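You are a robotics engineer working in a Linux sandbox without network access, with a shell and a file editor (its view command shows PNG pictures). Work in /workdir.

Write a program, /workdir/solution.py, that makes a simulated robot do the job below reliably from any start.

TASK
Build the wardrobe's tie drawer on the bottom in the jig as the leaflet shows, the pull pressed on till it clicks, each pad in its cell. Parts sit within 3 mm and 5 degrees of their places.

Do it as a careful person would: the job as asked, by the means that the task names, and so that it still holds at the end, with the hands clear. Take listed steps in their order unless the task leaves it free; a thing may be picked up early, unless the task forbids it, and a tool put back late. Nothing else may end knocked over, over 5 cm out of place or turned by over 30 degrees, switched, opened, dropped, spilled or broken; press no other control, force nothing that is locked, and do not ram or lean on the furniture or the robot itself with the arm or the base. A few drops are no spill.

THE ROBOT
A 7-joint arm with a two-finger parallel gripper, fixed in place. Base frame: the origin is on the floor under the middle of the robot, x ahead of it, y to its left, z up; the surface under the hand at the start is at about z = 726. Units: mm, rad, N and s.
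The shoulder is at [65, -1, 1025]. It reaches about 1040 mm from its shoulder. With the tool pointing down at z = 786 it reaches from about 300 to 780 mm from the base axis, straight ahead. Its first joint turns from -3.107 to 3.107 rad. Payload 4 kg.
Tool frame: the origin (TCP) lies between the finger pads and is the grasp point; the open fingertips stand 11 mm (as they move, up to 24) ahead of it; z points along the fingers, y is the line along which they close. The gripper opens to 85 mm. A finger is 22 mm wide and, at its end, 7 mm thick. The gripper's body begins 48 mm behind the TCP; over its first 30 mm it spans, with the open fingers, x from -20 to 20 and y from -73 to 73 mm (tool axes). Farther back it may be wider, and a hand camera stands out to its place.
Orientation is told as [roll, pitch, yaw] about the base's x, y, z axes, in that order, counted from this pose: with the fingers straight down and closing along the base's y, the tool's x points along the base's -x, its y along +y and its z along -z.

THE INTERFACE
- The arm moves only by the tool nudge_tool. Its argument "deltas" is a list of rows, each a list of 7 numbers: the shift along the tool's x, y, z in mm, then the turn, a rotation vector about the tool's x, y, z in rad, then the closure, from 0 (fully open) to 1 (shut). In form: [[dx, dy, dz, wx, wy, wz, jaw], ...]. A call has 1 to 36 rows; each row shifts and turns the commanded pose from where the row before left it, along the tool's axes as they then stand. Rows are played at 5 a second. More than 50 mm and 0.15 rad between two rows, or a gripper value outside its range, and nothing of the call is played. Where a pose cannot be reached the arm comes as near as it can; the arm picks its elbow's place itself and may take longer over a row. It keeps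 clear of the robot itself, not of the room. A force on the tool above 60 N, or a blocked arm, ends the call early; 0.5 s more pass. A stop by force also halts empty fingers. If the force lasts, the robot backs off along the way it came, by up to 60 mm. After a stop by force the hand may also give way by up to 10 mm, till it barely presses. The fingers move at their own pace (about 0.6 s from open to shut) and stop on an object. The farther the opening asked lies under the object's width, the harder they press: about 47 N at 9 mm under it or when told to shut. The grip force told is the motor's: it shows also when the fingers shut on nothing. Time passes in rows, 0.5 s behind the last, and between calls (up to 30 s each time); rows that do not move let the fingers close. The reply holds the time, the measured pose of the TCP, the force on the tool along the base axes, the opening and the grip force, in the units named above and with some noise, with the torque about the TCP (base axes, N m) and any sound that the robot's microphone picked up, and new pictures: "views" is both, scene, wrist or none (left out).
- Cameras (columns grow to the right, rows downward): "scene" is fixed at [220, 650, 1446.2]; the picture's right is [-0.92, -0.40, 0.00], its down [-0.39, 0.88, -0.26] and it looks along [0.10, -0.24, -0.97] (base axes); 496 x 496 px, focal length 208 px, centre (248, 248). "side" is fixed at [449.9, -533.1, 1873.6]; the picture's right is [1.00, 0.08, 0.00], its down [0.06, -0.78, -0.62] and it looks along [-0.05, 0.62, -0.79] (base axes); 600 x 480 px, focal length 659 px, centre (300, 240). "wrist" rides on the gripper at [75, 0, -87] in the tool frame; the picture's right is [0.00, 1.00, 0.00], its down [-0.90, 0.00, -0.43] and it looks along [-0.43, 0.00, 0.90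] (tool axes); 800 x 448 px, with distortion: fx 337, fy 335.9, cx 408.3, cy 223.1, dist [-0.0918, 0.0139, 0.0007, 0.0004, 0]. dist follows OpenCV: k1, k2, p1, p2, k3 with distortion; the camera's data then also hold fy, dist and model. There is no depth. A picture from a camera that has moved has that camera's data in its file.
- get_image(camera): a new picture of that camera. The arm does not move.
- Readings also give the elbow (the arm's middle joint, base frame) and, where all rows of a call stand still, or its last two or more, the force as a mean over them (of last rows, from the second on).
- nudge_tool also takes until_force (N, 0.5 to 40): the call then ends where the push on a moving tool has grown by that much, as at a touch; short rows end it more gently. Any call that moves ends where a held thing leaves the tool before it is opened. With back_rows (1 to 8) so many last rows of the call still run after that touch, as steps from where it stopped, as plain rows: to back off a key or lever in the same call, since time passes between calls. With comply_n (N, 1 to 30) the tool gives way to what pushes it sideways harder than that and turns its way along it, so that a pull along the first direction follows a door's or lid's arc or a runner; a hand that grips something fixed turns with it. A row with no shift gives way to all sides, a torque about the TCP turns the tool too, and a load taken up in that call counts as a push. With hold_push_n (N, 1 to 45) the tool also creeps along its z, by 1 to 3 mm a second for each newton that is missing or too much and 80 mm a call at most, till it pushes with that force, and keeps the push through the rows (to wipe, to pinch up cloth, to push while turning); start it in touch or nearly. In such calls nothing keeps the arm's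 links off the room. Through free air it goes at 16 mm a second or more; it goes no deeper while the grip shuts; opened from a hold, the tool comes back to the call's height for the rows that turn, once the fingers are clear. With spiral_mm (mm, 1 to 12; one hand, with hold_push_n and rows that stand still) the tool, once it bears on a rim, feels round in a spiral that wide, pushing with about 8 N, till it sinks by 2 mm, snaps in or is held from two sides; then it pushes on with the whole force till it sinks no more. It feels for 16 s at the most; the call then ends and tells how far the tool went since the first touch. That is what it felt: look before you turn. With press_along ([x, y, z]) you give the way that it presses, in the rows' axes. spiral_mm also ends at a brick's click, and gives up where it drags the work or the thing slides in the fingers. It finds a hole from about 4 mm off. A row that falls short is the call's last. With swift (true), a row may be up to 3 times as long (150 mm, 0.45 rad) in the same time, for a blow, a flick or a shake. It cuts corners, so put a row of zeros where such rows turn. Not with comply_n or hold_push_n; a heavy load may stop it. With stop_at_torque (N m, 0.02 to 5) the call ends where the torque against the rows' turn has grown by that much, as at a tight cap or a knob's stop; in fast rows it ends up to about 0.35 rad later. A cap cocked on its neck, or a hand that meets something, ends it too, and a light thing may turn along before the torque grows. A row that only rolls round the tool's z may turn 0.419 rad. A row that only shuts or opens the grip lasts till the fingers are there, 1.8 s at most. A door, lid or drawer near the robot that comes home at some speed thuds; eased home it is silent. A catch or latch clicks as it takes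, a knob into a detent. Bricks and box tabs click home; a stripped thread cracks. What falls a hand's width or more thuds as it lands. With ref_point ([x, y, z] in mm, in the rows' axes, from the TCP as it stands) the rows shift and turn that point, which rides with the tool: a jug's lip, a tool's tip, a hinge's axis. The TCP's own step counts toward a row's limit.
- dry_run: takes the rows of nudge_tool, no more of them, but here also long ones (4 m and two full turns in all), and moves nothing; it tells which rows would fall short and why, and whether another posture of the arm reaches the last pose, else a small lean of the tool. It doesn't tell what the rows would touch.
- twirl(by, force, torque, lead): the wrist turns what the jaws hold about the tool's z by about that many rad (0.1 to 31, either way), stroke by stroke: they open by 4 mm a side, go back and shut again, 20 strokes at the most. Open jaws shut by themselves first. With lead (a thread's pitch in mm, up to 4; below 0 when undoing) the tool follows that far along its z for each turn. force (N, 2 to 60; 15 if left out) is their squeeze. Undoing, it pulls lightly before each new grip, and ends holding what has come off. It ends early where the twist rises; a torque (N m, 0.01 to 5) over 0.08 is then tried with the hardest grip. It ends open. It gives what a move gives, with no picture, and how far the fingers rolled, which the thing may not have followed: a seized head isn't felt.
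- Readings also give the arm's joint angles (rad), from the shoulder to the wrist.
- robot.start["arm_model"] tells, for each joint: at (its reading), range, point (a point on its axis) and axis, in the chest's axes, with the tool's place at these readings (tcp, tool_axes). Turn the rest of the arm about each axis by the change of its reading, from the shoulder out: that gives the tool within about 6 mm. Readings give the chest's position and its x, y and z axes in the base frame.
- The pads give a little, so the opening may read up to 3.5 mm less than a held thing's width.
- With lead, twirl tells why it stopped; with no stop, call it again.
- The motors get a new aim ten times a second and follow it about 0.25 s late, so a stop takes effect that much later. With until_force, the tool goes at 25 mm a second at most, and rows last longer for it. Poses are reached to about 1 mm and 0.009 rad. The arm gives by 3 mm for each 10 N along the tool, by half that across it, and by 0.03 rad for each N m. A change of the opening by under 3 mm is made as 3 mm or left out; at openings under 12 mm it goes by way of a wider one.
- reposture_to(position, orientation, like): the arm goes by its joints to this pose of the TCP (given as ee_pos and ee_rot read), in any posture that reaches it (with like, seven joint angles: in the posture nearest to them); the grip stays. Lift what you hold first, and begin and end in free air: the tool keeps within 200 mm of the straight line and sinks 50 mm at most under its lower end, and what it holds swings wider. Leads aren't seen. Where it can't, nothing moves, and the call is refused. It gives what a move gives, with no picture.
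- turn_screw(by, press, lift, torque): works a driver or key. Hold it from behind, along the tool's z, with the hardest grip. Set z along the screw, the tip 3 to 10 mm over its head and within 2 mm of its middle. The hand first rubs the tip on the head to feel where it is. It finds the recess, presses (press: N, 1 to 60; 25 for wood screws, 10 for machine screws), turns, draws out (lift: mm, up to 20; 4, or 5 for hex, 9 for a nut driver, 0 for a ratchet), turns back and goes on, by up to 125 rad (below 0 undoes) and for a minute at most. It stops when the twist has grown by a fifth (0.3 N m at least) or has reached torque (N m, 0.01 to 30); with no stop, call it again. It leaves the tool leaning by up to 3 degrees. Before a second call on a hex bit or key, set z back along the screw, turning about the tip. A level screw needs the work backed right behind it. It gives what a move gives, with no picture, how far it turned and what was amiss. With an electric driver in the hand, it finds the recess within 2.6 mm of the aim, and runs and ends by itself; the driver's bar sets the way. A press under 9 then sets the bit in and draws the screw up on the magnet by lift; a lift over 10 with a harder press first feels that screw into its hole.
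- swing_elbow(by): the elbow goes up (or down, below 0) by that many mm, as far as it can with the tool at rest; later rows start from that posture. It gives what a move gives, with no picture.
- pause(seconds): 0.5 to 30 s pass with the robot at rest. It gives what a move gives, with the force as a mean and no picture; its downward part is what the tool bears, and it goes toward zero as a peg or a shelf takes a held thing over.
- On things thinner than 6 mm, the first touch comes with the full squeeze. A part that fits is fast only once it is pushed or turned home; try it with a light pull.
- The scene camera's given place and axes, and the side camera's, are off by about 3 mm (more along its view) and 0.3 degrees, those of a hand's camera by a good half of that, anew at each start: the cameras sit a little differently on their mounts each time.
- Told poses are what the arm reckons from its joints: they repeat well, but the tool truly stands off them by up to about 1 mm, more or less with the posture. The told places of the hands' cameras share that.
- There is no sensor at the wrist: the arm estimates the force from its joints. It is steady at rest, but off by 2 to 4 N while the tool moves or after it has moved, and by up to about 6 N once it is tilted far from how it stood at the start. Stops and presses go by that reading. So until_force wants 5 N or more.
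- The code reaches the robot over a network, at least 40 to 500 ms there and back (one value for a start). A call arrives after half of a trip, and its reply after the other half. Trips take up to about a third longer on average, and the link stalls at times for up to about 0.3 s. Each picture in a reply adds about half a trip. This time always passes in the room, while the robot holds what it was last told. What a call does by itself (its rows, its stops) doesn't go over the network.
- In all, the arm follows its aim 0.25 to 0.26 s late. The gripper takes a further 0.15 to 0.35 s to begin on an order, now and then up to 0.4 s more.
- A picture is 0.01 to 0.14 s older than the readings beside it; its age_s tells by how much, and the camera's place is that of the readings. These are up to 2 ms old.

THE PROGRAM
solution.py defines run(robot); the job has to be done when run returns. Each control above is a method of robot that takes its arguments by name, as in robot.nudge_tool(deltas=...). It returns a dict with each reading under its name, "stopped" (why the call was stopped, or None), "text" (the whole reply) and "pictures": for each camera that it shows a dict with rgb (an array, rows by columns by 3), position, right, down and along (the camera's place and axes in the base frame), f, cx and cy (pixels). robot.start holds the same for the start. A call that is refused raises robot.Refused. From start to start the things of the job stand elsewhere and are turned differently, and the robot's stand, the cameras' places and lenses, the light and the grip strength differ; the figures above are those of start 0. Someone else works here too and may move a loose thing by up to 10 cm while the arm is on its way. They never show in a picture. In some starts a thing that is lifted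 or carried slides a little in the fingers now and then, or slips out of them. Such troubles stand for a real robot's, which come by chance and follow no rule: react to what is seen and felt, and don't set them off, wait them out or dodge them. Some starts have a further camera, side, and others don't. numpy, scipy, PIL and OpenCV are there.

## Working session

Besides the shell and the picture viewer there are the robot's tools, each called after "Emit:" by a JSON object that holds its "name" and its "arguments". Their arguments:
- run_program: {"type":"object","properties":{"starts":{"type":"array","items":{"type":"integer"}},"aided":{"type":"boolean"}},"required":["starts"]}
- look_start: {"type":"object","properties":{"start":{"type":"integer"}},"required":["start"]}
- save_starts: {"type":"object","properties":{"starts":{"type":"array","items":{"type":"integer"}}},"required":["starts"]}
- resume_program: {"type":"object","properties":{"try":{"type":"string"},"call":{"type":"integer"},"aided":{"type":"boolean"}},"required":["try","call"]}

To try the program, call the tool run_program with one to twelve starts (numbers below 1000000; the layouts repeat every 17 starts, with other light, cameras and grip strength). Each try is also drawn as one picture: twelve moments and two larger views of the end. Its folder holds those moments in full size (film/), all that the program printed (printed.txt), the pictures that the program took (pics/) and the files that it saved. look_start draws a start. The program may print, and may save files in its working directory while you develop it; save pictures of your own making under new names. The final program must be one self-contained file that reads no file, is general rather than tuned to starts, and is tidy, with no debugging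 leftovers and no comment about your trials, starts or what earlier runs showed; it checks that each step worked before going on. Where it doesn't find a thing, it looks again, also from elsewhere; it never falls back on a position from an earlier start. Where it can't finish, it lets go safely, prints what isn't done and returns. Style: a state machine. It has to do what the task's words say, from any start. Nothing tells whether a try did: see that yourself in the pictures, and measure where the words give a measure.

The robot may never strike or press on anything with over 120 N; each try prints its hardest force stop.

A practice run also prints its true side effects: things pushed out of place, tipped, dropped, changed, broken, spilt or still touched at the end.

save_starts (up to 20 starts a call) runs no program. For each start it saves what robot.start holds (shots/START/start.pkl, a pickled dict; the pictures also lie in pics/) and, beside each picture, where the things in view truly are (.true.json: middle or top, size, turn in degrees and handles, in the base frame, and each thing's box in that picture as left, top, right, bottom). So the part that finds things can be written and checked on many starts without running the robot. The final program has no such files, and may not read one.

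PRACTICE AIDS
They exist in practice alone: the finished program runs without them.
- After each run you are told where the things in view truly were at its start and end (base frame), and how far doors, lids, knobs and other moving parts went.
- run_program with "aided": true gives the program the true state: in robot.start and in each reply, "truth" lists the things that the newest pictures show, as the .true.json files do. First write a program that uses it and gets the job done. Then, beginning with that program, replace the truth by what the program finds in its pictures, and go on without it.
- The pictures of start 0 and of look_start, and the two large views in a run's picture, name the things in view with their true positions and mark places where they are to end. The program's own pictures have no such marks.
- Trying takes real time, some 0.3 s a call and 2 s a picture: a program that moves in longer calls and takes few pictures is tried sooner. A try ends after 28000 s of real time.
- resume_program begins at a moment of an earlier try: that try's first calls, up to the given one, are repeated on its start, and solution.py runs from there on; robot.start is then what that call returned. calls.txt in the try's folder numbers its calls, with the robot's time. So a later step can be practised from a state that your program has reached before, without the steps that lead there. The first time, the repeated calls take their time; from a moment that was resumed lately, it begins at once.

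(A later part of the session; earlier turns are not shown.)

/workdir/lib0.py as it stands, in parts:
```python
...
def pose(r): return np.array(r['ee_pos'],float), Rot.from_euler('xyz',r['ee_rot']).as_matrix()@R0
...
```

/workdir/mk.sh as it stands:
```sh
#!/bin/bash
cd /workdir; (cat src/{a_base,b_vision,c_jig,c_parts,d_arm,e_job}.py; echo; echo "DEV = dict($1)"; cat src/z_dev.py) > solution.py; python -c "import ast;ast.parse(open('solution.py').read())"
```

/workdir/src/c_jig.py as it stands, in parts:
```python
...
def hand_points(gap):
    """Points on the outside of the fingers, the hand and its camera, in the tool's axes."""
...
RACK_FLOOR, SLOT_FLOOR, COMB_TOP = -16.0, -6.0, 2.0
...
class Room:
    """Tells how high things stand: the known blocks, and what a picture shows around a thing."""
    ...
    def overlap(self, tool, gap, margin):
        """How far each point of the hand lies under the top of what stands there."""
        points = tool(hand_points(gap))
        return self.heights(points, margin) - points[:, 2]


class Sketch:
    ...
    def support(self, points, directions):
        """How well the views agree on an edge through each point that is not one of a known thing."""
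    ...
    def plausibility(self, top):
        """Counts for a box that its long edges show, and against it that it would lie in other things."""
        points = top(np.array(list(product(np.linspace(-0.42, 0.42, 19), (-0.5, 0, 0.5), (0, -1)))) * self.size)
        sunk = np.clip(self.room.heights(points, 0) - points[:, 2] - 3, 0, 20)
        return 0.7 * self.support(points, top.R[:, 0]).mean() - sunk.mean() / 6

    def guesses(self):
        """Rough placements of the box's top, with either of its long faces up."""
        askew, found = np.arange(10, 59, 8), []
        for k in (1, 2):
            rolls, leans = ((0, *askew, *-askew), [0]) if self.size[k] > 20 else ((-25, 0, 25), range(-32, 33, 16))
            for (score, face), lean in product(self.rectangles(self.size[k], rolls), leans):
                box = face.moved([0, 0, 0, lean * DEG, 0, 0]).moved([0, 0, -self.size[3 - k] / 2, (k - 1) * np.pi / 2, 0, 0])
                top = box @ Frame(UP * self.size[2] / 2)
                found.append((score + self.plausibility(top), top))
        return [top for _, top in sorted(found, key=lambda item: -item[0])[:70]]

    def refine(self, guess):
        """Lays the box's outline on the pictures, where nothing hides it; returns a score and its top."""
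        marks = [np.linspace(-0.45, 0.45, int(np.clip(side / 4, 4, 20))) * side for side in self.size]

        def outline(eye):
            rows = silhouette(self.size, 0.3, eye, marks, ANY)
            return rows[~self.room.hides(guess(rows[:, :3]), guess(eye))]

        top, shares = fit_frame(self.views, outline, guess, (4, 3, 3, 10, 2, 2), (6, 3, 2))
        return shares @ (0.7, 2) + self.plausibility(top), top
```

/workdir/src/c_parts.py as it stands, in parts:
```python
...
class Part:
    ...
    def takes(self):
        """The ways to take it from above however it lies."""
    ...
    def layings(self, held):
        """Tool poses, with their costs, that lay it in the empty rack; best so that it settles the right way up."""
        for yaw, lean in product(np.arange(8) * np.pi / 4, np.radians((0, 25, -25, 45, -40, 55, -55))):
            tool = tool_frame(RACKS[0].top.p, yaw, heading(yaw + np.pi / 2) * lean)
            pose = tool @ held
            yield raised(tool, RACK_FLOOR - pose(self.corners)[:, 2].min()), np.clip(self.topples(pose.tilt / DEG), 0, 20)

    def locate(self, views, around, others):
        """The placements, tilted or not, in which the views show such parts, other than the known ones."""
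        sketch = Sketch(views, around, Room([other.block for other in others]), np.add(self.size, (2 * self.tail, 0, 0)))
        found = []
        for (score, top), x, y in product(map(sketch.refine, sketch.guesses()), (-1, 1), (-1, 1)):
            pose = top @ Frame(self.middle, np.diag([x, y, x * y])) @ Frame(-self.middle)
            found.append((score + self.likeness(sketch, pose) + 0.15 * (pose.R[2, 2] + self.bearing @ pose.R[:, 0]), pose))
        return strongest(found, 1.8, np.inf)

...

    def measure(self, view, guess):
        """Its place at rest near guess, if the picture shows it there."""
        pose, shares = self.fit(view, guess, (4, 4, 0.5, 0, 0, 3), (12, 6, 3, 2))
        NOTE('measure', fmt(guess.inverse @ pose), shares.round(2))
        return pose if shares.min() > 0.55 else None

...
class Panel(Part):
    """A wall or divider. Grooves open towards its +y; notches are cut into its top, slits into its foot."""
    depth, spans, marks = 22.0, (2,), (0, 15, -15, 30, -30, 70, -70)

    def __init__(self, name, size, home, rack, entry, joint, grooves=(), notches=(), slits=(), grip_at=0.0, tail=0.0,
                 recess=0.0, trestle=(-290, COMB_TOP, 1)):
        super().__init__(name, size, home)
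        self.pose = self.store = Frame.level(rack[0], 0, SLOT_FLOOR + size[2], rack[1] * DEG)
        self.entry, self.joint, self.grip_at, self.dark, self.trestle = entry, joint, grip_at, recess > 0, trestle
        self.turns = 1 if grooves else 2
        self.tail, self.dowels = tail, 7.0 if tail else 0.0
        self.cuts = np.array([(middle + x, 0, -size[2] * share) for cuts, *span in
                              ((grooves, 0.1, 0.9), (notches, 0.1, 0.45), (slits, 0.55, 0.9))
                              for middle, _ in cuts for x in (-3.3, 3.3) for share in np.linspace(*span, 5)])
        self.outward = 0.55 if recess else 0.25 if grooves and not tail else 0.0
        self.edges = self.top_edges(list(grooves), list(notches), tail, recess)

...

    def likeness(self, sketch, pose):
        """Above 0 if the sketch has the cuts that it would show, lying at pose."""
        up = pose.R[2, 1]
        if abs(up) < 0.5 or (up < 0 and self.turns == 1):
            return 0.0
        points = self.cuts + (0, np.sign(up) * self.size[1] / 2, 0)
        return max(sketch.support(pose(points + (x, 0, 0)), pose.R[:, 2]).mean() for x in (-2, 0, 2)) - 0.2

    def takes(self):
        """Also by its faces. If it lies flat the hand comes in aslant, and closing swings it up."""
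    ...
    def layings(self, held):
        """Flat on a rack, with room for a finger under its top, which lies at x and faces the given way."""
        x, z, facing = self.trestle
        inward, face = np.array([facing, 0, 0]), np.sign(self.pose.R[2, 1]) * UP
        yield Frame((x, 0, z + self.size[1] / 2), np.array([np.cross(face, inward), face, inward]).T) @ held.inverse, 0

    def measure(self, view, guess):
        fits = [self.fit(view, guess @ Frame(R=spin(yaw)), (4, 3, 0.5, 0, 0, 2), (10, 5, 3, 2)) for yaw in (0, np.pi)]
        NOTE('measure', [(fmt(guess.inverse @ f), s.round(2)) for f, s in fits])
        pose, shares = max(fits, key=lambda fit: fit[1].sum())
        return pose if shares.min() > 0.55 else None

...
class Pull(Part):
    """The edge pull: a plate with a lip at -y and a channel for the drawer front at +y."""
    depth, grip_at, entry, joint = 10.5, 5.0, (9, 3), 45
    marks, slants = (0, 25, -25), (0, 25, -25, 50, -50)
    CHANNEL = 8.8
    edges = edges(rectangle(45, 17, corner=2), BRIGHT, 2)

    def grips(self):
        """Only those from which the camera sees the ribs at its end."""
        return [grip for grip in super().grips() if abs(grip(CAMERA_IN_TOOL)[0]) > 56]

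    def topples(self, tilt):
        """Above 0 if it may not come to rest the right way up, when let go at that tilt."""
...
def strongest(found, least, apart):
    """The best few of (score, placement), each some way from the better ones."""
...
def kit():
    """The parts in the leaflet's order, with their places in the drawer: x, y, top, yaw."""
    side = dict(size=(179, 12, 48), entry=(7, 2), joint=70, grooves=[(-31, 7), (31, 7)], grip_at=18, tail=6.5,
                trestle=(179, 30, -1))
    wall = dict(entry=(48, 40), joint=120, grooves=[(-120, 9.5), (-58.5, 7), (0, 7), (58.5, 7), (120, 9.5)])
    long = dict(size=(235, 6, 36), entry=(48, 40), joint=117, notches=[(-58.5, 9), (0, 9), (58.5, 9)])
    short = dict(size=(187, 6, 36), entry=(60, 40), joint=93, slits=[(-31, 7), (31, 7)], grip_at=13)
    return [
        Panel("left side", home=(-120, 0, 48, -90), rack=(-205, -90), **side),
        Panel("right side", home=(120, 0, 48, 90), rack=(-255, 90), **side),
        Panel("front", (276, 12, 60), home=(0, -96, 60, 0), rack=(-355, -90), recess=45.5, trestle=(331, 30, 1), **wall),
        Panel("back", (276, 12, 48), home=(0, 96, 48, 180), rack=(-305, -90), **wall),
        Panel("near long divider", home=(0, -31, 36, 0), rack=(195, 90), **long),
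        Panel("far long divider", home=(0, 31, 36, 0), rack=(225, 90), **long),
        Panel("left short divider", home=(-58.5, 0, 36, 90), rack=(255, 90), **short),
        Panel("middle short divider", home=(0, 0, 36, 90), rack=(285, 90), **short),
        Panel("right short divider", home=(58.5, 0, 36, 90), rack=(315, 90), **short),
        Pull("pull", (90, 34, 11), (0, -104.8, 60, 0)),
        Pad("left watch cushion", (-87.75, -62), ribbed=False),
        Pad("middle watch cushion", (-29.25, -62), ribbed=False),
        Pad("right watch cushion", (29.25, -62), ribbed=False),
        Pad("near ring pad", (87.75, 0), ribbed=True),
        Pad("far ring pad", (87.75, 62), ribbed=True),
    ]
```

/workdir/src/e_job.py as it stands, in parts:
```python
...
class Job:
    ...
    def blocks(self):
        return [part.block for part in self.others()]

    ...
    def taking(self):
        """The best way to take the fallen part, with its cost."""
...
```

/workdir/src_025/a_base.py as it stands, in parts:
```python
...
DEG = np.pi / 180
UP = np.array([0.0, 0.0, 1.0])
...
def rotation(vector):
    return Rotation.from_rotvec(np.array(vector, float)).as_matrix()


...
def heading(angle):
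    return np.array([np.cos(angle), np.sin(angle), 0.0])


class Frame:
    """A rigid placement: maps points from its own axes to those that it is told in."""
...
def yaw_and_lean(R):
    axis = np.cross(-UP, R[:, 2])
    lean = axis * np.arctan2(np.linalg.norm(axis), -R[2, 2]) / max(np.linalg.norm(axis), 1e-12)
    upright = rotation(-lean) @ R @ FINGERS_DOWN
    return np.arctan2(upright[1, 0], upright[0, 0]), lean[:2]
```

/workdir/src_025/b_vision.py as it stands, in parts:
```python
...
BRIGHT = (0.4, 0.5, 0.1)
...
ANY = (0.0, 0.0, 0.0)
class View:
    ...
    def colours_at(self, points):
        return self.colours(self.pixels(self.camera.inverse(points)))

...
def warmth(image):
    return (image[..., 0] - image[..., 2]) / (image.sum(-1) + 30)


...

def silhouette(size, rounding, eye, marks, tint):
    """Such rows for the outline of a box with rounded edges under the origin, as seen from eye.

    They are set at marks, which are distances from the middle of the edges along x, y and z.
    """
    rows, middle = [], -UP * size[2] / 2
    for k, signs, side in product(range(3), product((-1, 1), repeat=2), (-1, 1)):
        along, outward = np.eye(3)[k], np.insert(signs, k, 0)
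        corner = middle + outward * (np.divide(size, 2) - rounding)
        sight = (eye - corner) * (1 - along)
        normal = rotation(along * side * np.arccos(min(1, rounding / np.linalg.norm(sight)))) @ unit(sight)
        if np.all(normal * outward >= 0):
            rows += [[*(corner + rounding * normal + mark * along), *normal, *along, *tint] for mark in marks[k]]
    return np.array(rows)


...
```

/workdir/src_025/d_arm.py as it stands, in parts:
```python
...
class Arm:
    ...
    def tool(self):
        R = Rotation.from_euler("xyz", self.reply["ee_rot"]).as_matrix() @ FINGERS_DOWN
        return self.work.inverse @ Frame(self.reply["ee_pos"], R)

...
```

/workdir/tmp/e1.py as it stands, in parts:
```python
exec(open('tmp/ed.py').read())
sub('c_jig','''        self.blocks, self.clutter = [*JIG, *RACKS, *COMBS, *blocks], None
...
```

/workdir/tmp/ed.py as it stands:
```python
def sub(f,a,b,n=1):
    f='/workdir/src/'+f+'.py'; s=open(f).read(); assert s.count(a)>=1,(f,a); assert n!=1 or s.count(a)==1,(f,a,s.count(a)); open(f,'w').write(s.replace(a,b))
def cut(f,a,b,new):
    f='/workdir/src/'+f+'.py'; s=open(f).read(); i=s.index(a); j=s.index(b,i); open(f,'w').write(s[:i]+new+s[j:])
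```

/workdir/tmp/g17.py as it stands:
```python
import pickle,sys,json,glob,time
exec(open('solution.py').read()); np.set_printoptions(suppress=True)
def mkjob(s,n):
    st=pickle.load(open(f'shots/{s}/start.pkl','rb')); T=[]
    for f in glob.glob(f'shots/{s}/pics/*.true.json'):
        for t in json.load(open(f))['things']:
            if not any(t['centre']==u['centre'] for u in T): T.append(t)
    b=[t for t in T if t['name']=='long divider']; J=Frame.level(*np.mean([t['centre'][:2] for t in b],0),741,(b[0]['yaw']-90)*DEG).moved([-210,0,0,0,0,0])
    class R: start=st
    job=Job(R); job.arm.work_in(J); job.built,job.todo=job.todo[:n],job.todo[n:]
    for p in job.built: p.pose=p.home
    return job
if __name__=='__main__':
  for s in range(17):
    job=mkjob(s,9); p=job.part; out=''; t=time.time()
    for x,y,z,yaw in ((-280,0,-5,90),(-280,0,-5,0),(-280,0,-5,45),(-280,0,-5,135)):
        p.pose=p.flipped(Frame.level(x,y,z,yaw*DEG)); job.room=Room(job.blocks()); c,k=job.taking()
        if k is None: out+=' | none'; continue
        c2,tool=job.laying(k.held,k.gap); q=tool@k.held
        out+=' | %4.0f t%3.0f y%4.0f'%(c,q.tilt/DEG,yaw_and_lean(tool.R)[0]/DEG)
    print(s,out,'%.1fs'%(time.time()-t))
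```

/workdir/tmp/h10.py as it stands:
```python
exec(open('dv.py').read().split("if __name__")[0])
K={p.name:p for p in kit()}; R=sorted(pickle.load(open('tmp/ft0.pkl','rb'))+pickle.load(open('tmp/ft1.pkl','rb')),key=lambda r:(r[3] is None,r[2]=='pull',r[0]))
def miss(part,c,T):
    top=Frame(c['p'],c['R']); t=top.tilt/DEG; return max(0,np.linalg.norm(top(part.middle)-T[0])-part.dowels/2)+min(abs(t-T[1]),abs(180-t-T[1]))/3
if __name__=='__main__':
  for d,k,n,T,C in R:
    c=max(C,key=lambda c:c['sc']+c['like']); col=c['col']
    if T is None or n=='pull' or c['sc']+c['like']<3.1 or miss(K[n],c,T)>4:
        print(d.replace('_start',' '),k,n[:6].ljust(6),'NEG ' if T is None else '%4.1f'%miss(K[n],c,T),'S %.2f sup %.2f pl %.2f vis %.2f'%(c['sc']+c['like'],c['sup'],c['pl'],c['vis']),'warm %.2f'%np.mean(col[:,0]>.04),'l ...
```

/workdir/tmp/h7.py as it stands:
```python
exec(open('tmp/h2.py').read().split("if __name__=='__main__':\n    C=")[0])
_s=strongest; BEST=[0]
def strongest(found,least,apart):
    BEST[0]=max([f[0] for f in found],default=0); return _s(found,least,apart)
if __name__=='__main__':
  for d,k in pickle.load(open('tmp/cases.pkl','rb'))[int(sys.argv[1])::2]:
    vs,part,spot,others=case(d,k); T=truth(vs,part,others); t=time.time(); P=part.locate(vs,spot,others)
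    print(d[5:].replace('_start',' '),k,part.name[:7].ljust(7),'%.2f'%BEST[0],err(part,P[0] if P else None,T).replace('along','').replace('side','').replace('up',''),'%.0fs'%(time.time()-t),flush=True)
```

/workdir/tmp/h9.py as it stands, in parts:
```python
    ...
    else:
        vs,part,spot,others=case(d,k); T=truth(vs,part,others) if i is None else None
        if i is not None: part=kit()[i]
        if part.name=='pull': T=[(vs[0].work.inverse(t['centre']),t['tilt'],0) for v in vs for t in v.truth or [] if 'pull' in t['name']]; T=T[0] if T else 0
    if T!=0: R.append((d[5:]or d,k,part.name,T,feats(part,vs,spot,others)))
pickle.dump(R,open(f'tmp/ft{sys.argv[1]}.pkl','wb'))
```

```bash
cd /workdir; sed -i "s/T=truth(vs,part,others) if i is None else None/T=truth(vs,part,others) if i is None and part.name!='pull' else None/; s/if T!=0:/if T is None or type(T)==tuple:/" tmp/h9.py; export OMP_NUM_THREADS=1; (python tmp/h9.py 0 & python tmp/h9.py 1; wait); python tmp/h10.py
```

```text
017 55 0 left s  2.0 S 2.45 sup 0.43 pl 0.23 vis 0.97 warm 1.00 lum [0.77 1.47] 
020 57 0 far lo  1.1 S 2.71 sup 0.49 pl 0.34 vis 0.97 warm 1.00 lum [0.85 1.35] 
020 58 0 back    1.1 S 2.66 sup 0.38 pl 0.26 vis 0.82 warm 1.00 lum [0.92 1.32] 
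020 59 0 front   0.8 S 2.53 sup 0.40 pl 0.23 vis 0.83 warm 1.00 lum [0.28 0.72] 
020 67 0 left s  4.6 S 2.79 sup 0.27 pl 0.16 vis 0.98 warm 1.00 lum [1.28 1.53] 
021 70 0 back    0.5 S 2.08 sup 0.41 pl 0.29 vis 0.89 warm 1.00 lum [0.83 1.56] 
021 72 0 back    1.1 S 2.35 sup 0.40 pl 0.28 vis 0.90 warm 1.00 lum [0.76 1.38] 
021 74 0 back    1.5 S 2.75 sup 0.36 pl 0.25 vis 0.72 warm 1.00 lum [1.08 1.35] 
021 75 0 left s  0.1 S 2.21 sup 0.33 pl 0.23 vis 1.00 warm 1.00 lum [1.02 1.44] 
021 76 1 left s  2.0 S 2.62 sup 0.57 pl 0.40 vis 1.00 warm 1.00 lum [1.33 1.4 ] 
021 76 0 left s  0.1 S 2.98 sup 0.54 pl 0.38 vis 0.93 warm 1.00 lum [1.33 1.38] 
021 77 0 back    1.4 S 2.79 sup 0.48 pl 0.34 vis 0.68 warm 1.00 lum [1.23 1.4 ] 
021 78 0 back    2.3 S 2.99 sup 0.63 pl 0.44 vis 0.82 warm 0.12 lum [1.19 1.31] 
022 88 1 right   0.6 S 2.72 sup 0.70 pl 0.49 vis 1.00 warm 1.00 lum [1.35 1.45] 
022 88 0 right   0.4 S 2.62 sup 0.47 pl 0.33 vis 0.80 warm 1.00 lum [1.41 1.46] 
022 88 2 right   0.4 S 2.85 sup 0.54 pl 0.38 vis 1.00 warm 1.00 lum [1.37 1.44] 
023 90 0 front   1.2 S 2.31 sup 0.33 pl -0.27 vis 0.61 warm 1.00 lum [0.44 0.56] 
023 90 2 front   0.9 S 2.57 sup 0.40 pl 0.28 vis 0.67 warm 1.00 lum [0.32 0.71] 
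023 90 1 front  17.8 S 1.87 sup 0.45 pl 0.32 vis 0.75 warm 0.97 lum [0.41 0.59] 
023 90 3 front  521.8 S 1.61 sup 0.12 pl 0.09 vis 0.52 warm 0.34 lum [0.65 0.88] 
024 109 0 left s  0.1 S 2.08 sup 0.39 pl 0.26 vis 0.99 warm 1.00 lum [0.9  1.22] 
027 123 0 left s  5.5 S 3.22 sup 0.46 pl 0.32 vis 1.00 warm 1.00 lum [1.15 1.24] 
028 121 1 front   0.9 S 2.54 sup 0.53 pl 0.37 vis 0.77 warm 1.00 lum [0.66 0.79] 
028 121 0 front   0.9 S 2.57 sup 0.54 pl 0.37 vis 0.75 warm 1.00 lum [0.66 0.8 ] 
028 121 3 front   0.7 S 2.58 sup 0.52 pl 0.37 vis 0.75 warm 1.00 lum [0.67 0.8 ] 
022 84 0 pull   60.1 S 2.39 sup 0.38 pl 0.26 vis 0.96 warm 0.12 lum [0.89 1.61] 
022 84 1 pull   219.8 S 0.75 sup 0.27 pl -0.14 vis 0.46 warm 0.22 lum [0.69 0.84] 
022 85 0 pull    2.2 S 2.84 sup 0.47 pl 0.33 vis 0.90 warm 0.00 lum [0.97 1.62] 
022 87 2 pull    1.8 S 3.17 sup 0.32 pl 0.22 vis 1.00 warm 0.00 lum [1.37 1.42] 
023 100 1 pull    4.6 S 3.14 sup 0.48 pl 0.33 vis 1.00 warm 0.00 lum [1.5  1.63] 
023 100 0 pull    1.0 S 3.19 sup 0.43 pl 0.30 vis 0.96 warm 0.00 lum [1.67 1.88] 
023 101 1 pull   191.2 S 0.34 sup 0.20 pl 0.14 vis 0.57 warm 0.45 lum [0.41 0.92] 
023 101 0 pull   23.7 S 1.93 sup 0.26 pl -0.28 vis 0.62 warm 0.00 lum [1.45 1.49] 
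023 91 1 pull   298.0 S 1.15 sup 0.23 pl -0.29 vis 0.41 warm 0.45 lum [0.82 1.23] 
023 91 0 pull   94.6 S 0.61 sup 0.43 pl 0.30 vis 0.70 warm 0.82 lum [0.62 1.18] 
023 92 1 pull   11.0 S 2.89 sup 0.35 pl 0.24 vis 1.00 warm 0.00 lum [1.32 1.43] 
023 92 0 pull    6.7 S 2.83 sup 0.37 pl 0.23 vis 0.96 warm 0.00 lum [1.39 1.45] 
023 93 1 pull    9.2 S 3.05 sup 0.38 pl 0.26 vis 1.00 warm 0.00 lum [1.53 1.64] 
023 93 0 pull    1.4 S 2.95 sup 0.36 pl 0.25 vis 0.99 warm 0.00 lum [1.61 1.85] 
023 94 1 pull    9.6 S 2.99 sup 0.36 pl 0.26 vis 1.00 warm 0.00 lum [1.35 1.46] 
023 94 0 pull    1.0 S 2.85 sup 0.29 pl 0.21 vis 1.00 warm 0.00 lum [1.36 1.51] 
023 95 1 pull   10.7 S 3.01 sup 0.40 pl 0.28 vis 1.00 warm 0.00 lum [1.58 1.75] 
023 95 0 pull    4.0 S 2.93 sup 0.38 pl 0.27 vis 0.92 warm 0.00 lum [1.67 1.92] 
023 96 1 pull    1.9 S 3.22 sup 0.33 pl 0.23 vis 1.00 warm 0.00 lum [1.3  1.53] 
023 96 0 pull    1.1 S 3.14 sup 0.36 pl 0.25 vis 1.00 warm 0.00 lum [1.37 1.6 ] 
023 97 1 pull    9.8 S 3.06 sup 0.36 pl 0.26 vis 1.00 warm 0.00 lum [1.51 1.67] 
023 97 0 pull    0.8 S 3.10 sup 0.42 pl 0.29 vis 0.99 warm 0.00 lum [1.65 1.75] 
023 98 1 pull    8.1 S 2.42 sup 0.16 pl -0.41 vis 0.63 warm 0.00 lum [1.33 1.41] 
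023 98 0 pull   14.4 S 2.03 sup 0.21 pl -0.25 vis 0.79 warm 0.00 lum [1.32 1.41] 
023 99 1 pull   10.2 S 3.11 sup 0.37 pl 0.26 vis 1.00 warm 0.00 lum [1.45 1.59] 
023 99 0 pull    1.0 S 3.04 sup 0.40 pl 0.28 vis 1.00 warm 0.00 lum [1.56 1.78] 
020 57 0 left s NEG  S 2.11 sup 0.26 pl 0.18 vis 0.70 warm 0.74 lum [0.77 1.37] [ 41. 104.  27.]
020 58 0 right  NEG  S 2.57 sup 0.43 pl 0.30 vis 0.95 warm 1.00 lum [0.93 1.32] [-211.   61.   26.]
020 60 0 back   NEG  S 1.62 sup 0.02 pl -0.08 vis 0.40 warm 0.82 lum [1.07 1.59] [-126.   37.   24.]
020 61 0 near l NEG  S 2.07 sup 0.20 pl 0.14 vis 0.80 warm 1.00 lum [1.16 1.2 ] [-370.    1.   14.]
020 64 0 front  NEG  S 2.19 sup 0.54 pl 0.38 vis 0.63 warm 0.00 lum [0.87 1.09] [ -27. -150.    5.]
020 65 0 near l NEG  S 1.82 sup 0.10 pl 0.02 vis 0.67 warm 0.56 lum [0.74 1.29] [ 76. 106.  -5.]
021 71 0 front  NEG  S 1.79 sup 0.36 pl 0.25 vis 0.61 warm 0.53 lum [0.69 1.16] [-111.   32.   28.]
021 76 0 left s NEG  S 1.88 sup 0.20 pl 0.06 vis 0.75 warm 0.13 lum [0.88 1.01] [146.  20.   1.]
023 93 0 left s NEG  S 2.30 sup 0.22 pl 0.15 vis 0.33 warm 0.72 lum [0.81 1.27] [134.  -7.  15.]
023 96 0 back   NEG  S 1.98 sup 0.07 pl 0.05 vis 0.47 warm 1.00 lum [1.22 1.38] [  0. 104.  25.]
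121 0 front  NEG  S 1.77 sup 0.07 pl 0.03 vis 0.52 warm 0.54 lum [0.57 0.96] [190.  16. -11.]
121 0 near l NEG  S 1.96 sup 0.05 pl -0.04 vis 0.82 warm 0.66 lum [0.67 1.3 ] [  2. 106.  -5.]
121 0 right  NEG  S 2.20 sup 0.31 pl 0.22 vis 0.80 warm 0.41 lum [0.94 1.13] [-34.  99.  25.]
121 0 back   NEG  S 2.04 sup 0.28 pl 0.20 vis 0.87 warm 0.44 lum [0.96 1.18] [-25.  98.  26.]
121 0 left s NEG  S 2.20 sup 0.16 pl 0.07 vis 0.13 warm 0.97 lum [0.46 0.61] [222. -26.   1.]
```

```bash
cd /workdir; cat > tmp/e2.py <<'E'
exec(open('tmp/ed.py').read())
sub('c_jig','''    def refine(self, guess):''','''    def refine(self, guess, tint):''')
sub('c_jig','''eye, marks, ANY)''','''eye, marks, tint)''')
sub('c_jig','''        return 0.7 * self.support(points, top.R[:, 0]).mean() - sunk.mean() / 6
''','''        support = self.support(points, top.R[:, 0]).mean()
        return 0.7 * support + 1.5 * min(support, 0.36) - sunk.mean() / 6
''')
sub('c_parts','''        for (score, top), x, y in product(map(sketch.refine, sketch.guesses()), (-1, 1), (-1, 1)):
''','''        for (score, top), x, y in product([sketch.refine(guess, self.tint) for guess in sketch.guesses()], (-1, 1), (-1, 1)):
''')
sub('c_parts','''strongest(found, 1.8, np.inf)''','''strongest(found, 2.5, np.inf)''')
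sub('c_parts','''    depth, spans, marks = 22.0, (2,), (0, 15, -15, 30, -30, 70, -70)
''','''    depth, spans, tint = 22.0, (2,), ANY
''')
sub('c_parts','''        self.turns = 1 if grooves else 2
''','''        self.turns = 1 if grooves else 2
        self.marks = np.outer((-1, 1), (0, 15, 30, 70, size[0] / 2 - 10)).flat[1:]
''')
sub('c_parts','''    marks, slants = (0, 25, -25), (0, 25, -25, 50, -50)
''','''    marks, slants, tint = (0, 25, -25), (0, 25, -25, 50, -50), BRIGHT
''')
sub('c_parts','''        """Above 0 if the sketch has the cuts that it would show, lying at pose."""
        up = pose.R[2, 1]
        if abs(up) < 0.5 or (up < 0 and self.turns == 1):
            return 0.0
        points = self.cuts + (0, np.sign(up) * self.size[1] / 2, 0)
        return max(sketch.support(pose(points + (x, 0, 0)), pose.R[:, 2]).mean() for x in (-2, 0, 2)) - 0.2
''','''        """Above 0 if the views show wood there, and the cuts that it would show lying at pose."""
        body = pose(np.array(list(product(np.linspace(-0.4, 0.4, 9), [0], (-0.2, -0.5, -0.8)))) * self.size)
        wood = np.mean([warmth(view.colours_at(body)) > np.percentile(warmth(np.float32(view.rgb[::16, ::16])), 15) + 0.035
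                        for view in sketch.views])
        up, score = pose.R[2, 1], min(0, wood - 0.8)
        if abs(up) < 0.5 or (up < 0 and self.turns == 1):
            return score
        points = self.cuts + (0, np.sign(up) * self.size[1] / 2, 0)
        return score + max(sketch.support(pose(points + (x, 0, 0)), pose.R[:, 2]).mean() for x in (-2, 0, 2)) - 0.2
''')
E
python tmp/e2.py; sed -i 's/\.flat\[1:\]/.ravel()[1:]/' src/c_parts.py; export OMP_NUM_THREADS=1; (python tmp/h8.py > tmp/c.txt &  (python tmp/h7.py 0 > tmp/a.txt ; python tmp/h7.py 1 > tmp/b.txt); wait); cat tmp/c.txt | sed 's/array//; s/_start/ /'; sort tmp/a.txt tmp/b.txt | awk '{s=0; for(i=4;i<=NF;i++) if($i ~ /^[0-9]\.[0-9][0-9]$/){s=$i;break}} s<3.3 || /none/'
```

```text
Still running in the background as job /tmp/bash_jobs.1000/077727a02dde (pid 12729).
```

```bash
cat /tmp/bash_jobs.1000/077727a02dde/stdout /tmp/bash_jobs.1000/077727a02dde/stderr
```

```text
(100, 101, 102, 104) 3.01 (-310.88 4.61 32.79 | -45.24 45.15 -81.55) 58
(110, 112, 113, 114) 3.03 (-310.83 4.62 33.14 | -45.48 45.31 -81.46) 58
(148, 149, 150, 152) 2.02 [] []
(178, 179, 181, 182) 3.00 (-19.36 5.67 5.72 | -72.28 65.61 -64.97) 91
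negative right side 2.57
negative back 2.27
negative near long divider 3.26
negative left short divider 2.74
022 84 0 2.75 (([-0.1, -4. , 15.7]), 120, 180) [-125.  229.  -16.]
022 84 1 1.26 [] [-125.  229.  -16.]
022 84 2 1.80 [] [-125.  229.  -16.]
022 85 0 3.74 (([ 0.9,  0.3, -2.1]), 167, 167) [243.  36.  -0.]
022 85 1 3.73 [] []
022 85 2 1.85 [] []
022 87 2 3.92 (([-0.2, -0.8,  1.4]), 1, 0) [-268.  127.  -16.]
022 89 2 3.66 [] []
022 89 3 1.11 [] []
022 89 4 3.29 [] []
023 100 0 4.03 (([ 0.2,  0.2, -0.4]), 2, 0) [-36. -59.  42.]
023 100 1 3.93 (([0.8, 0.6, 3.3]), 4, 0) [-303.  -23.  -10.]
023 101 0 2.36 [] [-145.  223.  -17.]
023 101 1 0.96 [] [-145.  223.  -17.]
023 101 2 1.34 [] [-145.  223.  -17.]
023 91 0 0.92 [] [152.  55.  23.]
023 91 1 1.02 [] [152.  55.  23.]
023 91 2 1.12 [] [152.  55.  23.]
023 92 0 3.62 (([ 0.1, -0.2,  5.6]), 163, 180) [-100.  170.  -16.]
023 92 1 3.53 (([-0.1,  0.4,  3.4]), 164, 180) [-281.    0.  -10.]
023 92 2 3.63 (([-0.1,  0.4,  3.2]), 164, 180) [-280.   -0.  -10.]
023 93 0 3.80 (([0.4, 0.3, 0.8]), 1, 0) [ 69. -22.  41.]
023 93 1 3.74 (([0.4, 0.2, 4. ]), 17, 0) [-291.   10.  -10.]
023 94 0 3.58 (([-0.6,  0.3,  0.7]), 11, 11) [-55.  64.  48.]
023 94 1 3.80 (([0.2, 0.7, 4.1]), 17, 0) [-274.   -3.  -10.]
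023 95 0 3.72 (([-0.1, -1.5,  1.4]), 6, 0) [-116.   39.   53.]
023 95 1 3.82 (([ 0.1, -0.9,  5.6]), 15, 0) [-283.    4.  -10.]
023 96 0 3.97 (([ 0. , -0.2,  0.8]), 1, 0) [-22.  10.  40.]
023 96 1 3.96 (([ 0. , -0.1,  1.6]), 1, 0) [-280.  -21.  -11.]
023 97 0 3.92 (([-0.4, -0.1, -0.2]), 1, 0) [-73. -35.  41.]
023 97 1 3.76 (([-0.5,  0.6,  4.2]), 17, 0) [-283.    2.  -10.]
023 98 0 2.49 [] [-26. 215. -16.]
023 98 1 2.96 (([0.3, 0.2, 3. ]), 14, 0) [-28. 214. -16.]
023 99 0 3.84 (([-0.6,  0.1,  0.5]), 1, 0) [-104.   69.   53.]
023 99 1 3.85 (([0.1, 0.5, 5. ]), 15, 0) [-276.   -3.  -10.]
017 55 0 left sh 3.29   -0.3   -0.2   -1.9 tilt    0/  0 7s
021 70 0 back    2.92    0.3    0.3    0.2 tilt   13/ 13 10s
021 72 0 back    3.18   -0.2    0.5    0.7 tilt   13/ 12 14s
021 75 0 left si 3.00   -0.3    0.4   -0.1 tilt    0/  0 13s
021 78 0 back    3.17   -0.7   -0.4   -2.0 tilt   95/ 96 14s
021 78 1 back    3.22   -0.6    0.1   -1.3 tilt   90/ 90 12s
023 90 0 front   3.04    0.6   -0.2   -1.0 tilt   58/ 58 13s
023 90 1 front   2.52   -1.1    4.2    3.4 tilt  102/139 13s
023 90 3 front   1.78 none 13s
024 109 0 left si 2.92   -0.4    0.7   -0.3 tilt    6/  6 13s
028 121 0 front   3.11   -0.4   -0.4   -0.6 tilt   90/ 90 12s
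028 121 1 front   3.08   -0.5   -0.4   -0.5 tilt   90/ 90 15s
028 121 3 front   3.12   -0.1   -0.4   -0.3 tilt   89/ 90 13s
```

```bash
cd /workdir; cat > tmp/e3.py <<'E'
exec(open('tmp/ed.py').read())
sub('c_jig','''    def refine(self, guess, tint):''','''    def refine(self, guess):''')
sub('c_jig','''eye, marks, tint)''','''eye, marks, ANY)''')
sub('c_jig','''        """Rough placements of the box's top, with either of its long faces up."""''','''        """Rough placements of the box's top, with their scores; either of its long faces may be up."""''')
sub('c_jig','''        return [top for _, top in sorted(found, key=lambda item: -item[0])[:70]]''','''        return sorted(found, key=lambda item: -item[0])[:70]''')
sub('c_parts','''product([sketch.refine(guess, self.tint) for guess in sketch.guesses()], (-1, 1), (-1, 1)):''','''product(self.boxes(sketch), (-1, 1), (-1, 1)):''')
sub('c_parts','''strongest(found, 2.5, np.inf)''','''strongest(found, self.LEAST_SCORE, np.inf)''')
sub('c_parts','''    depth, spans, tint = 22.0, (2,), ANY
''','''    depth, spans = 22.0, (2,)
    LEAST_SCORE = 2.65
''')
sub('c_parts','''    marks, slants, tint = (0, 25, -25), (0, 25, -25, 50, -50), BRIGHT
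    CHANNEL = 8.8
''','''    marks, slants = (0, 25, -25), (0, 25, -25, 50, -50)
    CHANNEL, LEAST_SCORE = 8.8, 1.4
''')
sub('c_parts','''    def likeness(self, sketch, pose):
        """Above 0 if the views show wood''','''    def boxes(self, sketch):
        return [sketch.refine(top) for _, top in sketch.guesses()]

    def likeness(self, sketch, pose):
        """Above 0 if the views show wood''')
sub('c_parts','''    def likeness(self, sketch, pose):
        """It is whiter''','''    def boxes(self, sketch):
        """Its outline is not that of a box, so the rough placements have to do."""
        return sketch.guesses()

    def likeness(self, sketch, pose):
        """It is whiter''')
# trestles
sub('c_parts','''recess=0.0, trestle=(-290, COMB_TOP, 1)):''','''recess=0.0, trestle=(-290, 0, COMB_TOP, 0)):''')
cut('c_parts','''        """Flat on a rack, with room for a finger''','''    def measure(self, view, guess):
        fits =''','''        """Flat on its trestle, with room for a finger under its top, which lies at a given place and faces a given way."""
        facing, face = heading(self.trestle[3] * DEG), np.sign(self.pose.R[2, 1]) * UP
        top = Frame(self.trestle[:3] + UP * self.size[1] / 2, np.array([np.cross(face, facing), face, facing]).T)
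        yield top @ held.inverse, 0

''')
sub('c_parts','''trestle=(179, 30, -1))''','''trestle=(179, 0, 30, 180))''')
sub('c_parts','''trestle=(331, 30, 1), **wall),''','''trestle=(0, 10, 48, -90), **wall),''')
E
python tmp/e3.py; ./mk.sh ""; cat > tmp/h1.py <<'E'
exec(open('tmp/g17.py').read().split("if __name__")[0])
for tr in ((0,25,48,-90),(0,-20,48,-90),(0,20,48,90),(0,-25,48,90)):
  out=''
  for s in range(17):
    job=mkjob(s,2); p=job.part; job.room=Room(job.blocks()); p.trestle=tr; p.pose=Frame(R=rotation([np.pi/2,0,0]))
    p.pose=next(p.layings(Frame()))[0]
    c,k=job.taking(); out+=' %3.0f%s'%(c,'' if k and k.upright else '!')
  print(tr,out,flush=True)
E
export OMP_NUM_THREADS=1; (python tmp/h1.py > tmp/a.txt & python tmp/h8.py | sed 's/array//; s/_start/ /' | tail -n +9; wait); cat tmp/a.txt
```

```text
022 84 0 1.98 (([  0.6, -10.7,  38.7]), 146, 180) [-125.  229.  -16.]
022 84 1 0.62 [] [-125.  229.  -16.]
022 84 2 0.90 [] [-125.  229.  -16.]
022 85 0 2.69 (([-0.3, -2.2, -2.2]), 168, 167) [243.  36.  -0.]
022 85 1 2.79 [] []
022 85 2 1.40 [] []
022 87 2 2.87 (([ 2.4, -2.4,  0.6]), 0, 0) [-268.  127.  -16.]
022 89 2 2.55 [] []
022 89 3 1.01 [] []
022 89 4 2.50 [] []
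023 100 0 2.83 (([ 3.4, -1. ,  0.9]), 2, 0) [-36. -59.  42.]
023 100 1 2.93 (([-1.3, -1.6,  1.9]), 0, 0) [-303.  -23.  -10.]
023 101 0 2.07 (([ 12.5, -12.9,  48.8]), 144, 180) [-145.  223.  -17.]
023 101 1 0.20 [] [-145.  223.  -17.]
023 101 2 1.13 [] [-145.  223.  -17.]
023 91 0 0.46 [] [152.  55.  23.]
023 91 1 1.05 [] [152.  55.  23.]
023 91 2 0.30 [] [152.  55.  23.]
023 92 0 2.68 (([-0.9, -2.2, -1.1]), 179, 180) [-100.  170.  -16.]
023 92 1 2.52 (([ 0.5, -0.7, -0.8]), 180, 180) [-281.    0.  -10.]
023 92 2 2.62 (([ 2. , -1.9,  1.9]), 179, 180) [-280.   -0.  -10.]
023 93 0 2.40 (([2.1, 1.9, 1.2]), 10, 0) [ 69. -22.  41.]
023 93 1 2.62 (([-2.6,  2.7, -1.3]), 0, 0) [-291.   10.  -10.]
023 94 0 1.96 (([ 2.1, -1.1,  2.4]), 7, 11) [-55.  64.  48.]
023 94 1 2.90 (([-1.2,  2.5,  2. ]), 0, 0) [-274.   -3.  -10.]
023 95 0 2.77 (([-3. ,  0.2,  0.7]), 2, 0) [-116.   39.   53.]
023 95 1 2.87 (([-2. ,  1.1,  1.6]), 0, 0) [-283.    4.  -10.]
023 96 0 2.21 (([ 1.8,  3.2, -2.1]), 1, 0) [-22.  10.  40.]
023 96 1 2.86 (([-0.4,  2.5,  2.4]), 3, 0) [-280.  -21.  -11.]
023 97 0 2.90 (([-2.3, -2.9, -0.5]), 1, 0) [-73. -35.  41.]
023 97 1 2.67 (([-2.3,  3. , -1.2]), 0, 0) [-283.    2.  -10.]
023 98 0 1.54 (([ 4.4, -5.8, 12.4]), 0, 0) [-26. 215. -16.]
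023 98 1 1.29 [] [-28. 214. -16.]
023 99 0 2.91 (([-3.6, -1.5, -0.3]), 0, 0) [-104.   69.   53.]
023 99 1 2.88 (([ 1.9, -1.4,  1.8]), 2, 0) [-276.   -3.  -10.]
(0, 25, 48, -90)  -10! -10! -10! -10! -10! -10! -11! -10! -11! -10! -10! -10! -10! -11! -11! -11 -11
(0, -20, 48, -90)  -10! -10! -10! -10! -10! -10! -11! -10! -11! -10! -10! -10! -10! -11! -11! -10! -10!
(0, 20, 48, 90)  -10! -15 -10! -13 -10! -13 -11! -10! -15 -13 -15 -10! -15 -13 -11! -10! -10!
(0, -25, 48, 90)  -11 -15 -10! -15 -13 -15 -13 -10! -15 -15 -15 -11 -15 -15 -11! -10! -10!
```

```bash
cd /workdir; grep -E "^(candidate|SALVAGE|CLEAR|TROUBLE|FALLEN|## set_down|## put_back|DROP|FORCED|measure)" runs/023_start90/notes.txt | awk '/FORCED front|DROP/{f=1} f' | cut -c1-150 | head -24; cat > tmp/h1.py <<'E'
exec(open('tmp/g17.py').read().split("if __name__")[0])
for tr in ((179,0,30,180),(-218,0,2,0),(0,-50,48,90),(0,50,48,-90),(-280,0,2,180),(-395,0,2,180))[int(sys.argv[1])::2]:
  out=''
  for s in range(17):
    job=mkjob(s,2); p=job.part; job.room=Room(job.blocks()); p.trestle=tr; p.pose=Frame(R=rotation([np.pi/2,0,0]))
    p.pose=next(p.layings(Frame()))[0]; tk=p.takes; p.takes=lambda:(k for k in tk() if k.upright)
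    c,k=job.taking(); out+=' %3.0f/%2.0f'%(min(c,999),np.linalg.norm(yaw_and_lean(k.tool.R)[1])/DEG if k else 0)
  print(tr,out,flush=True)
E
export OMP_NUM_THREADS=1; (python tmp/h1.py 0 > tmp/a.txt & python tmp/h1.py 1; wait); cat tmp/a.txt
```

```text
DROP (-355.01 1.18 86.08 | -0.09 0.09 -90.04)
measure [('(-8.75 -0.37 -0.14 | -0.00 0.00 -0.06)', array([0.06, 0.52])), ('(-8.81 -0.32 -0.13 | 0.00 0.00 179.96)', array([0.06, 0.46]))]
FALLEN [-355.    1.    0.]
candidate 1.28 (-311.08 -2.55 34.75 | -43.31 43.99 -82.04)
SALVAGE 1.1 60 76 (-311.08 -2.55 34.75 | -43.31 43.99 -82.04) (-344.94 -17.31 31.13 | 108.25 107.49 32.86) [15. 30. 16.]
## set_down front
TROUBLE the hand was stopped on its way (stopped in row 14: the held thing left the tool; the commanded pose is now the measured one)
DROP (266.62 -0.46 90.75 | -66.84 66.90 -70.52)
FALLEN [267.  -0.   0.]
candidate 1.02 (266.08 -2.00 36.96 | -69.47 69.25 -69.71)
SALVAGE -10.9 60 76 (266.08 -2.00 36.96 | -69.47 69.25 -69.71) (236.08 -1.90 50.96 | -127.50 -127.06 0.00) [ 0. 30. 14.]
TROUBLE the fingers did not get it
FALLEN [266.  -2.   0.]
candidate 1.6 (240.85 1.24 60.78 | 0.17 0.17 -90.05)
SALVAGE -29.0 12 29 (240.85 1.24 60.78 | 0.17 0.17 -90.05) (240.85 1.21 67.28 | -127.23 -127.11 -0.24) [0. 0. 6.]
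## put_back front
measure [('(-1.02 1.34 -2.22 | -0.00 0.00 0.33)', array([0.34, 0.35])), ('(-1.14 1.40 -2.09 | -0.00 -0.00 -179.66)', array([0.1 , 0.35]))]
candidate 0.7 (-347.63 8.54 54.00 | 0.00 0.00 90.00)
candidate 0.57 (-319.57 -16.40 54.00 | 0.00 0.00 88.50)
candidate 0.49 (-345.51 81.81 39.00 | 0.00 0.00 88.50)
candidate 0.47 (-314.62 86.03 39.00 | 0.00 0.00 87.00)
candidate 0.73 (-350.40 6.84 54.00 | 0.00 0.00 90.00)
candidate 0.56 (-347.40 80.34 39.00 | 0.00 0.00 90.00)
measure [('(-0.79 -2.56 -0.02 | -0.00 0.00 0.03)', array([0.23, 0.86])), ('(-0.62 -2.66 -0.02 | -0.00 -0.00 -179.97)', array([0.16, 0.78]))]
(-218, 0, 2, 0)   -6/50  -6/50  -6/50  -6/50  -6/50  -6/50  -6/50  -6/50  -6/50  -6/50  -6/50  -6/50  -6/50  -6/50  -6/50  -6/50  -6/50
(0, 50, 48, -90)  -11/50 999/ 0 999/ 0 999/ 0 999/ 0 999/ 0 999/ 0 999/ 0 999/ 0  40/40 999/ 0 -11/50 999/ 0 999/ 0 999/ 0 -11/40 -11/40
(-395, 0, 2, 180)  999/ 0 -13/40 999/ 0 999/ 0 999/ 0 999/ 0  -4/40 999/ 0 -12/40 999/ 0 999/ 0 999/ 0 999/ 0  -8/40 999/ 0 999/ 0 999/ 0
(179, 0, 30, 180)   -3/50  -3/50  -3/50  -3/50  -3/50  -3/50  -3/50  -3/50  -3/50  -3/50  -3/50  -3/50  -3/50  -3/50  -3/50  -3/50  -3/50
(0, -50, 48, 90)  -13/40 -15/50 999/ 0 -15/50 -13/40 -15/50 -13/40 999/ 0 -15/50 -15/50 -15/50 -13/40 -15/50 -15/50 999/ 0 999/ 0 999/ 0
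(-280, 0, 2, 180)  999/ 0 113/40 118/40 113/40 115/40 113/40 113/40 118/40 113/40 118/40 113/40 999/ 0 113/40 113/40 114/40 999/ 0 999/ 0
```

```bash
cd /workdir; cat > tmp/h1.py <<'E'
exec(open('tmp/g17.py').read().split("if __name__")[0])
for x in (-236,-230,-224,-218,-212):
    job=mkjob(2,2); p=job.part; job.room=Room(job.blocks()); p.trestle=(x,0,2,0); p.pose=Frame(R=rotation([np.pi/2,0,0]))
    p.pose=next(p.layings(Frame()))[0]
    c,k=job.taking(); o=job.room.overlap(k.tool,k.gap,1); i=np.argmax(o)
    print(x,round(c,1),k.upright,k.depth,round(k.gap),np.linalg.norm(yaw_and_lean(k.tool.R)[1])/DEG,o.max().round(1),k.tool(hand_points(k.gap))[i].round(), job.room.overlap(k.tool,12,1).max().round(1))
    w=[t for t in p.takes() if not t.upright and t.depth==9][0]; print('    width grip',job.room.overlap(w.tool,w.gap,0).max())
E
python tmp/h1.py
```

```text
-236 -13.0 True 13 43 40.0 -1.8 [-233.  -11.  -14.] -10.0
    width grip 31.88
-230 -7.0 True 18 40 50.00000000000001 -0.6 [-142.  108.    1.] -0.6
    width grip 31.88
-224 -5.5 True 18 40 50.00000000000001 0.5 [-149.  108.   -1.] -0.6
    width grip 31.88
-218 -5.5 True 18 40 50.00000000000001 0.5 [-143.  108.   -1.] -0.6
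    width grip 3.3799999999999955
-212 -9.2 False 11.0 76 0.0 -10.1 [-302.  -16.   52.] -13.5
    width grip -12.120000000000005
```

```bash
cd /workdir; ls tmp/*leaf* pics/* 2>/dev/null | head -20; grep -l -i leaf ex*.py t*.py 2>/dev/null; ls runs | head -12; python - <<'E'
import cv2
im=cv2.imread('start0/pics/000_side.png'); print(im.shape)
E
```

```text
002_start4
003_start1
004_start1
005_start4
006_start4
007_start4
008_start4
009_start0
009_start12
009_start14
009_start15
009_start16
(480, 600, 3)
```

View /workdir/start0/pics/000_side.png

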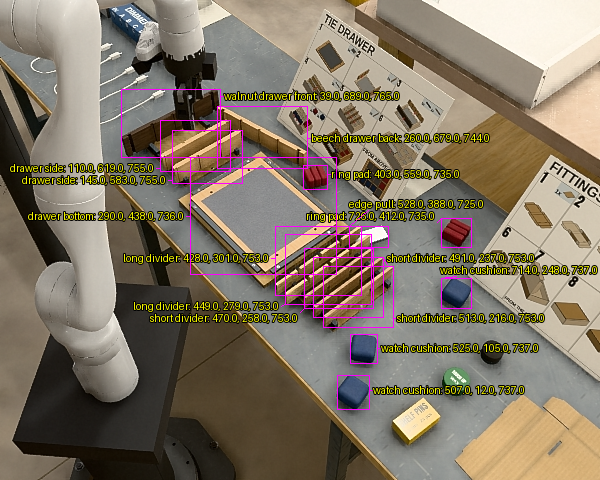

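```bash
cd /workdir; ls -d runs/00[1-4]* ; for d in runs/001* runs/002* runs/003*; do ls $d/pics | grep wrist.png | tr '\n' ' '; echo; done; python - <<'E'
import cv2,glob,numpy as np
F=sorted(glob.glob('runs/00[123]*/pics/*wrist.png'))[:24]
L=[cv2.resize(cv2.imread(f),None,fx=.3,fy=.3,interpolation=cv2.INTER_AREA) for f in F]
for f,i in zip(F,L): cv2.putText(i,f[5:8]+' '+f[-13:-10],(2,12),0,.4,(0,255,255),1)
L+=[L[0]*0]*(-len(L)%6); cv2.imwrite('tmp/m.png',np.vstack([np.hstack(L[i:i+6]) for i in range(0,len(L),6)]))
E
```

```text
runs/002_start4
runs/003_start1
runs/004_start1

000_wrist.png 
000_wrist.png 001_wrist.png 002_wrist.png 003_wrist.png 005_wrist.png 006_wrist.png 007_wrist.png 008_wrist.png 010_wrist.png 011_wrist.png 012_wrist.png 013_wrist.png 015_wrist.png 016_wrist.png 017_wrist.png 019_wrist.png 020_wrist.png 021_wrist.png 023_wrist.png 024_wrist.png 025_wrist.png 027_wrist.png 028_wrist.png 029_wrist.png 030_wrist.png 031_wrist.png 033_wrist.png 034_wrist.png 035_wrist.png 037_wrist.png ls: cannot access 'runs/001*/pics': No such file or directory
```

View /workdir/tmp/m.png

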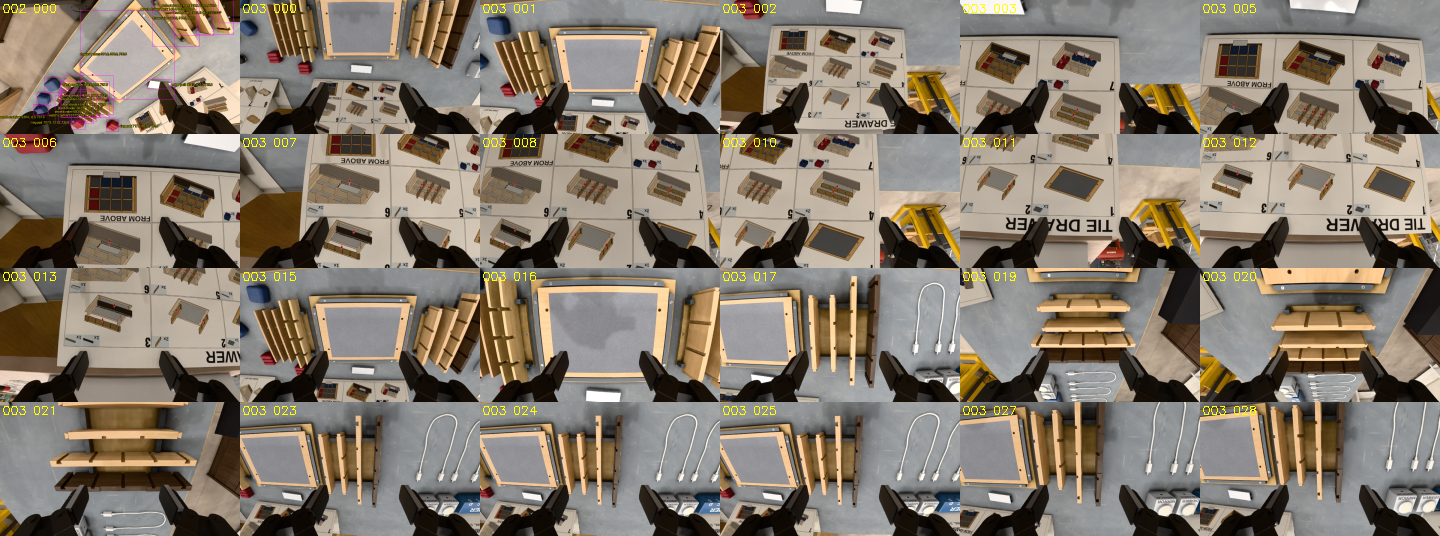

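```bash
cd /workdir; python - <<'E'
import cv2,numpy as np
a=cv2.imread('runs/003_start1/pics/008_wrist.png')[::-1,::-1]; b=cv2.imread('runs/003_start1/pics/013_wrist.png')[::-1,::-1]
cv2.imwrite('tmp/m.png',np.hstack([a,cv2.resize(b[60:360,200:600],None,fx=448/300,fy=448/300,interpolation=cv2.INTER_CUBIC)]))
E
```

```text
(no output)
```

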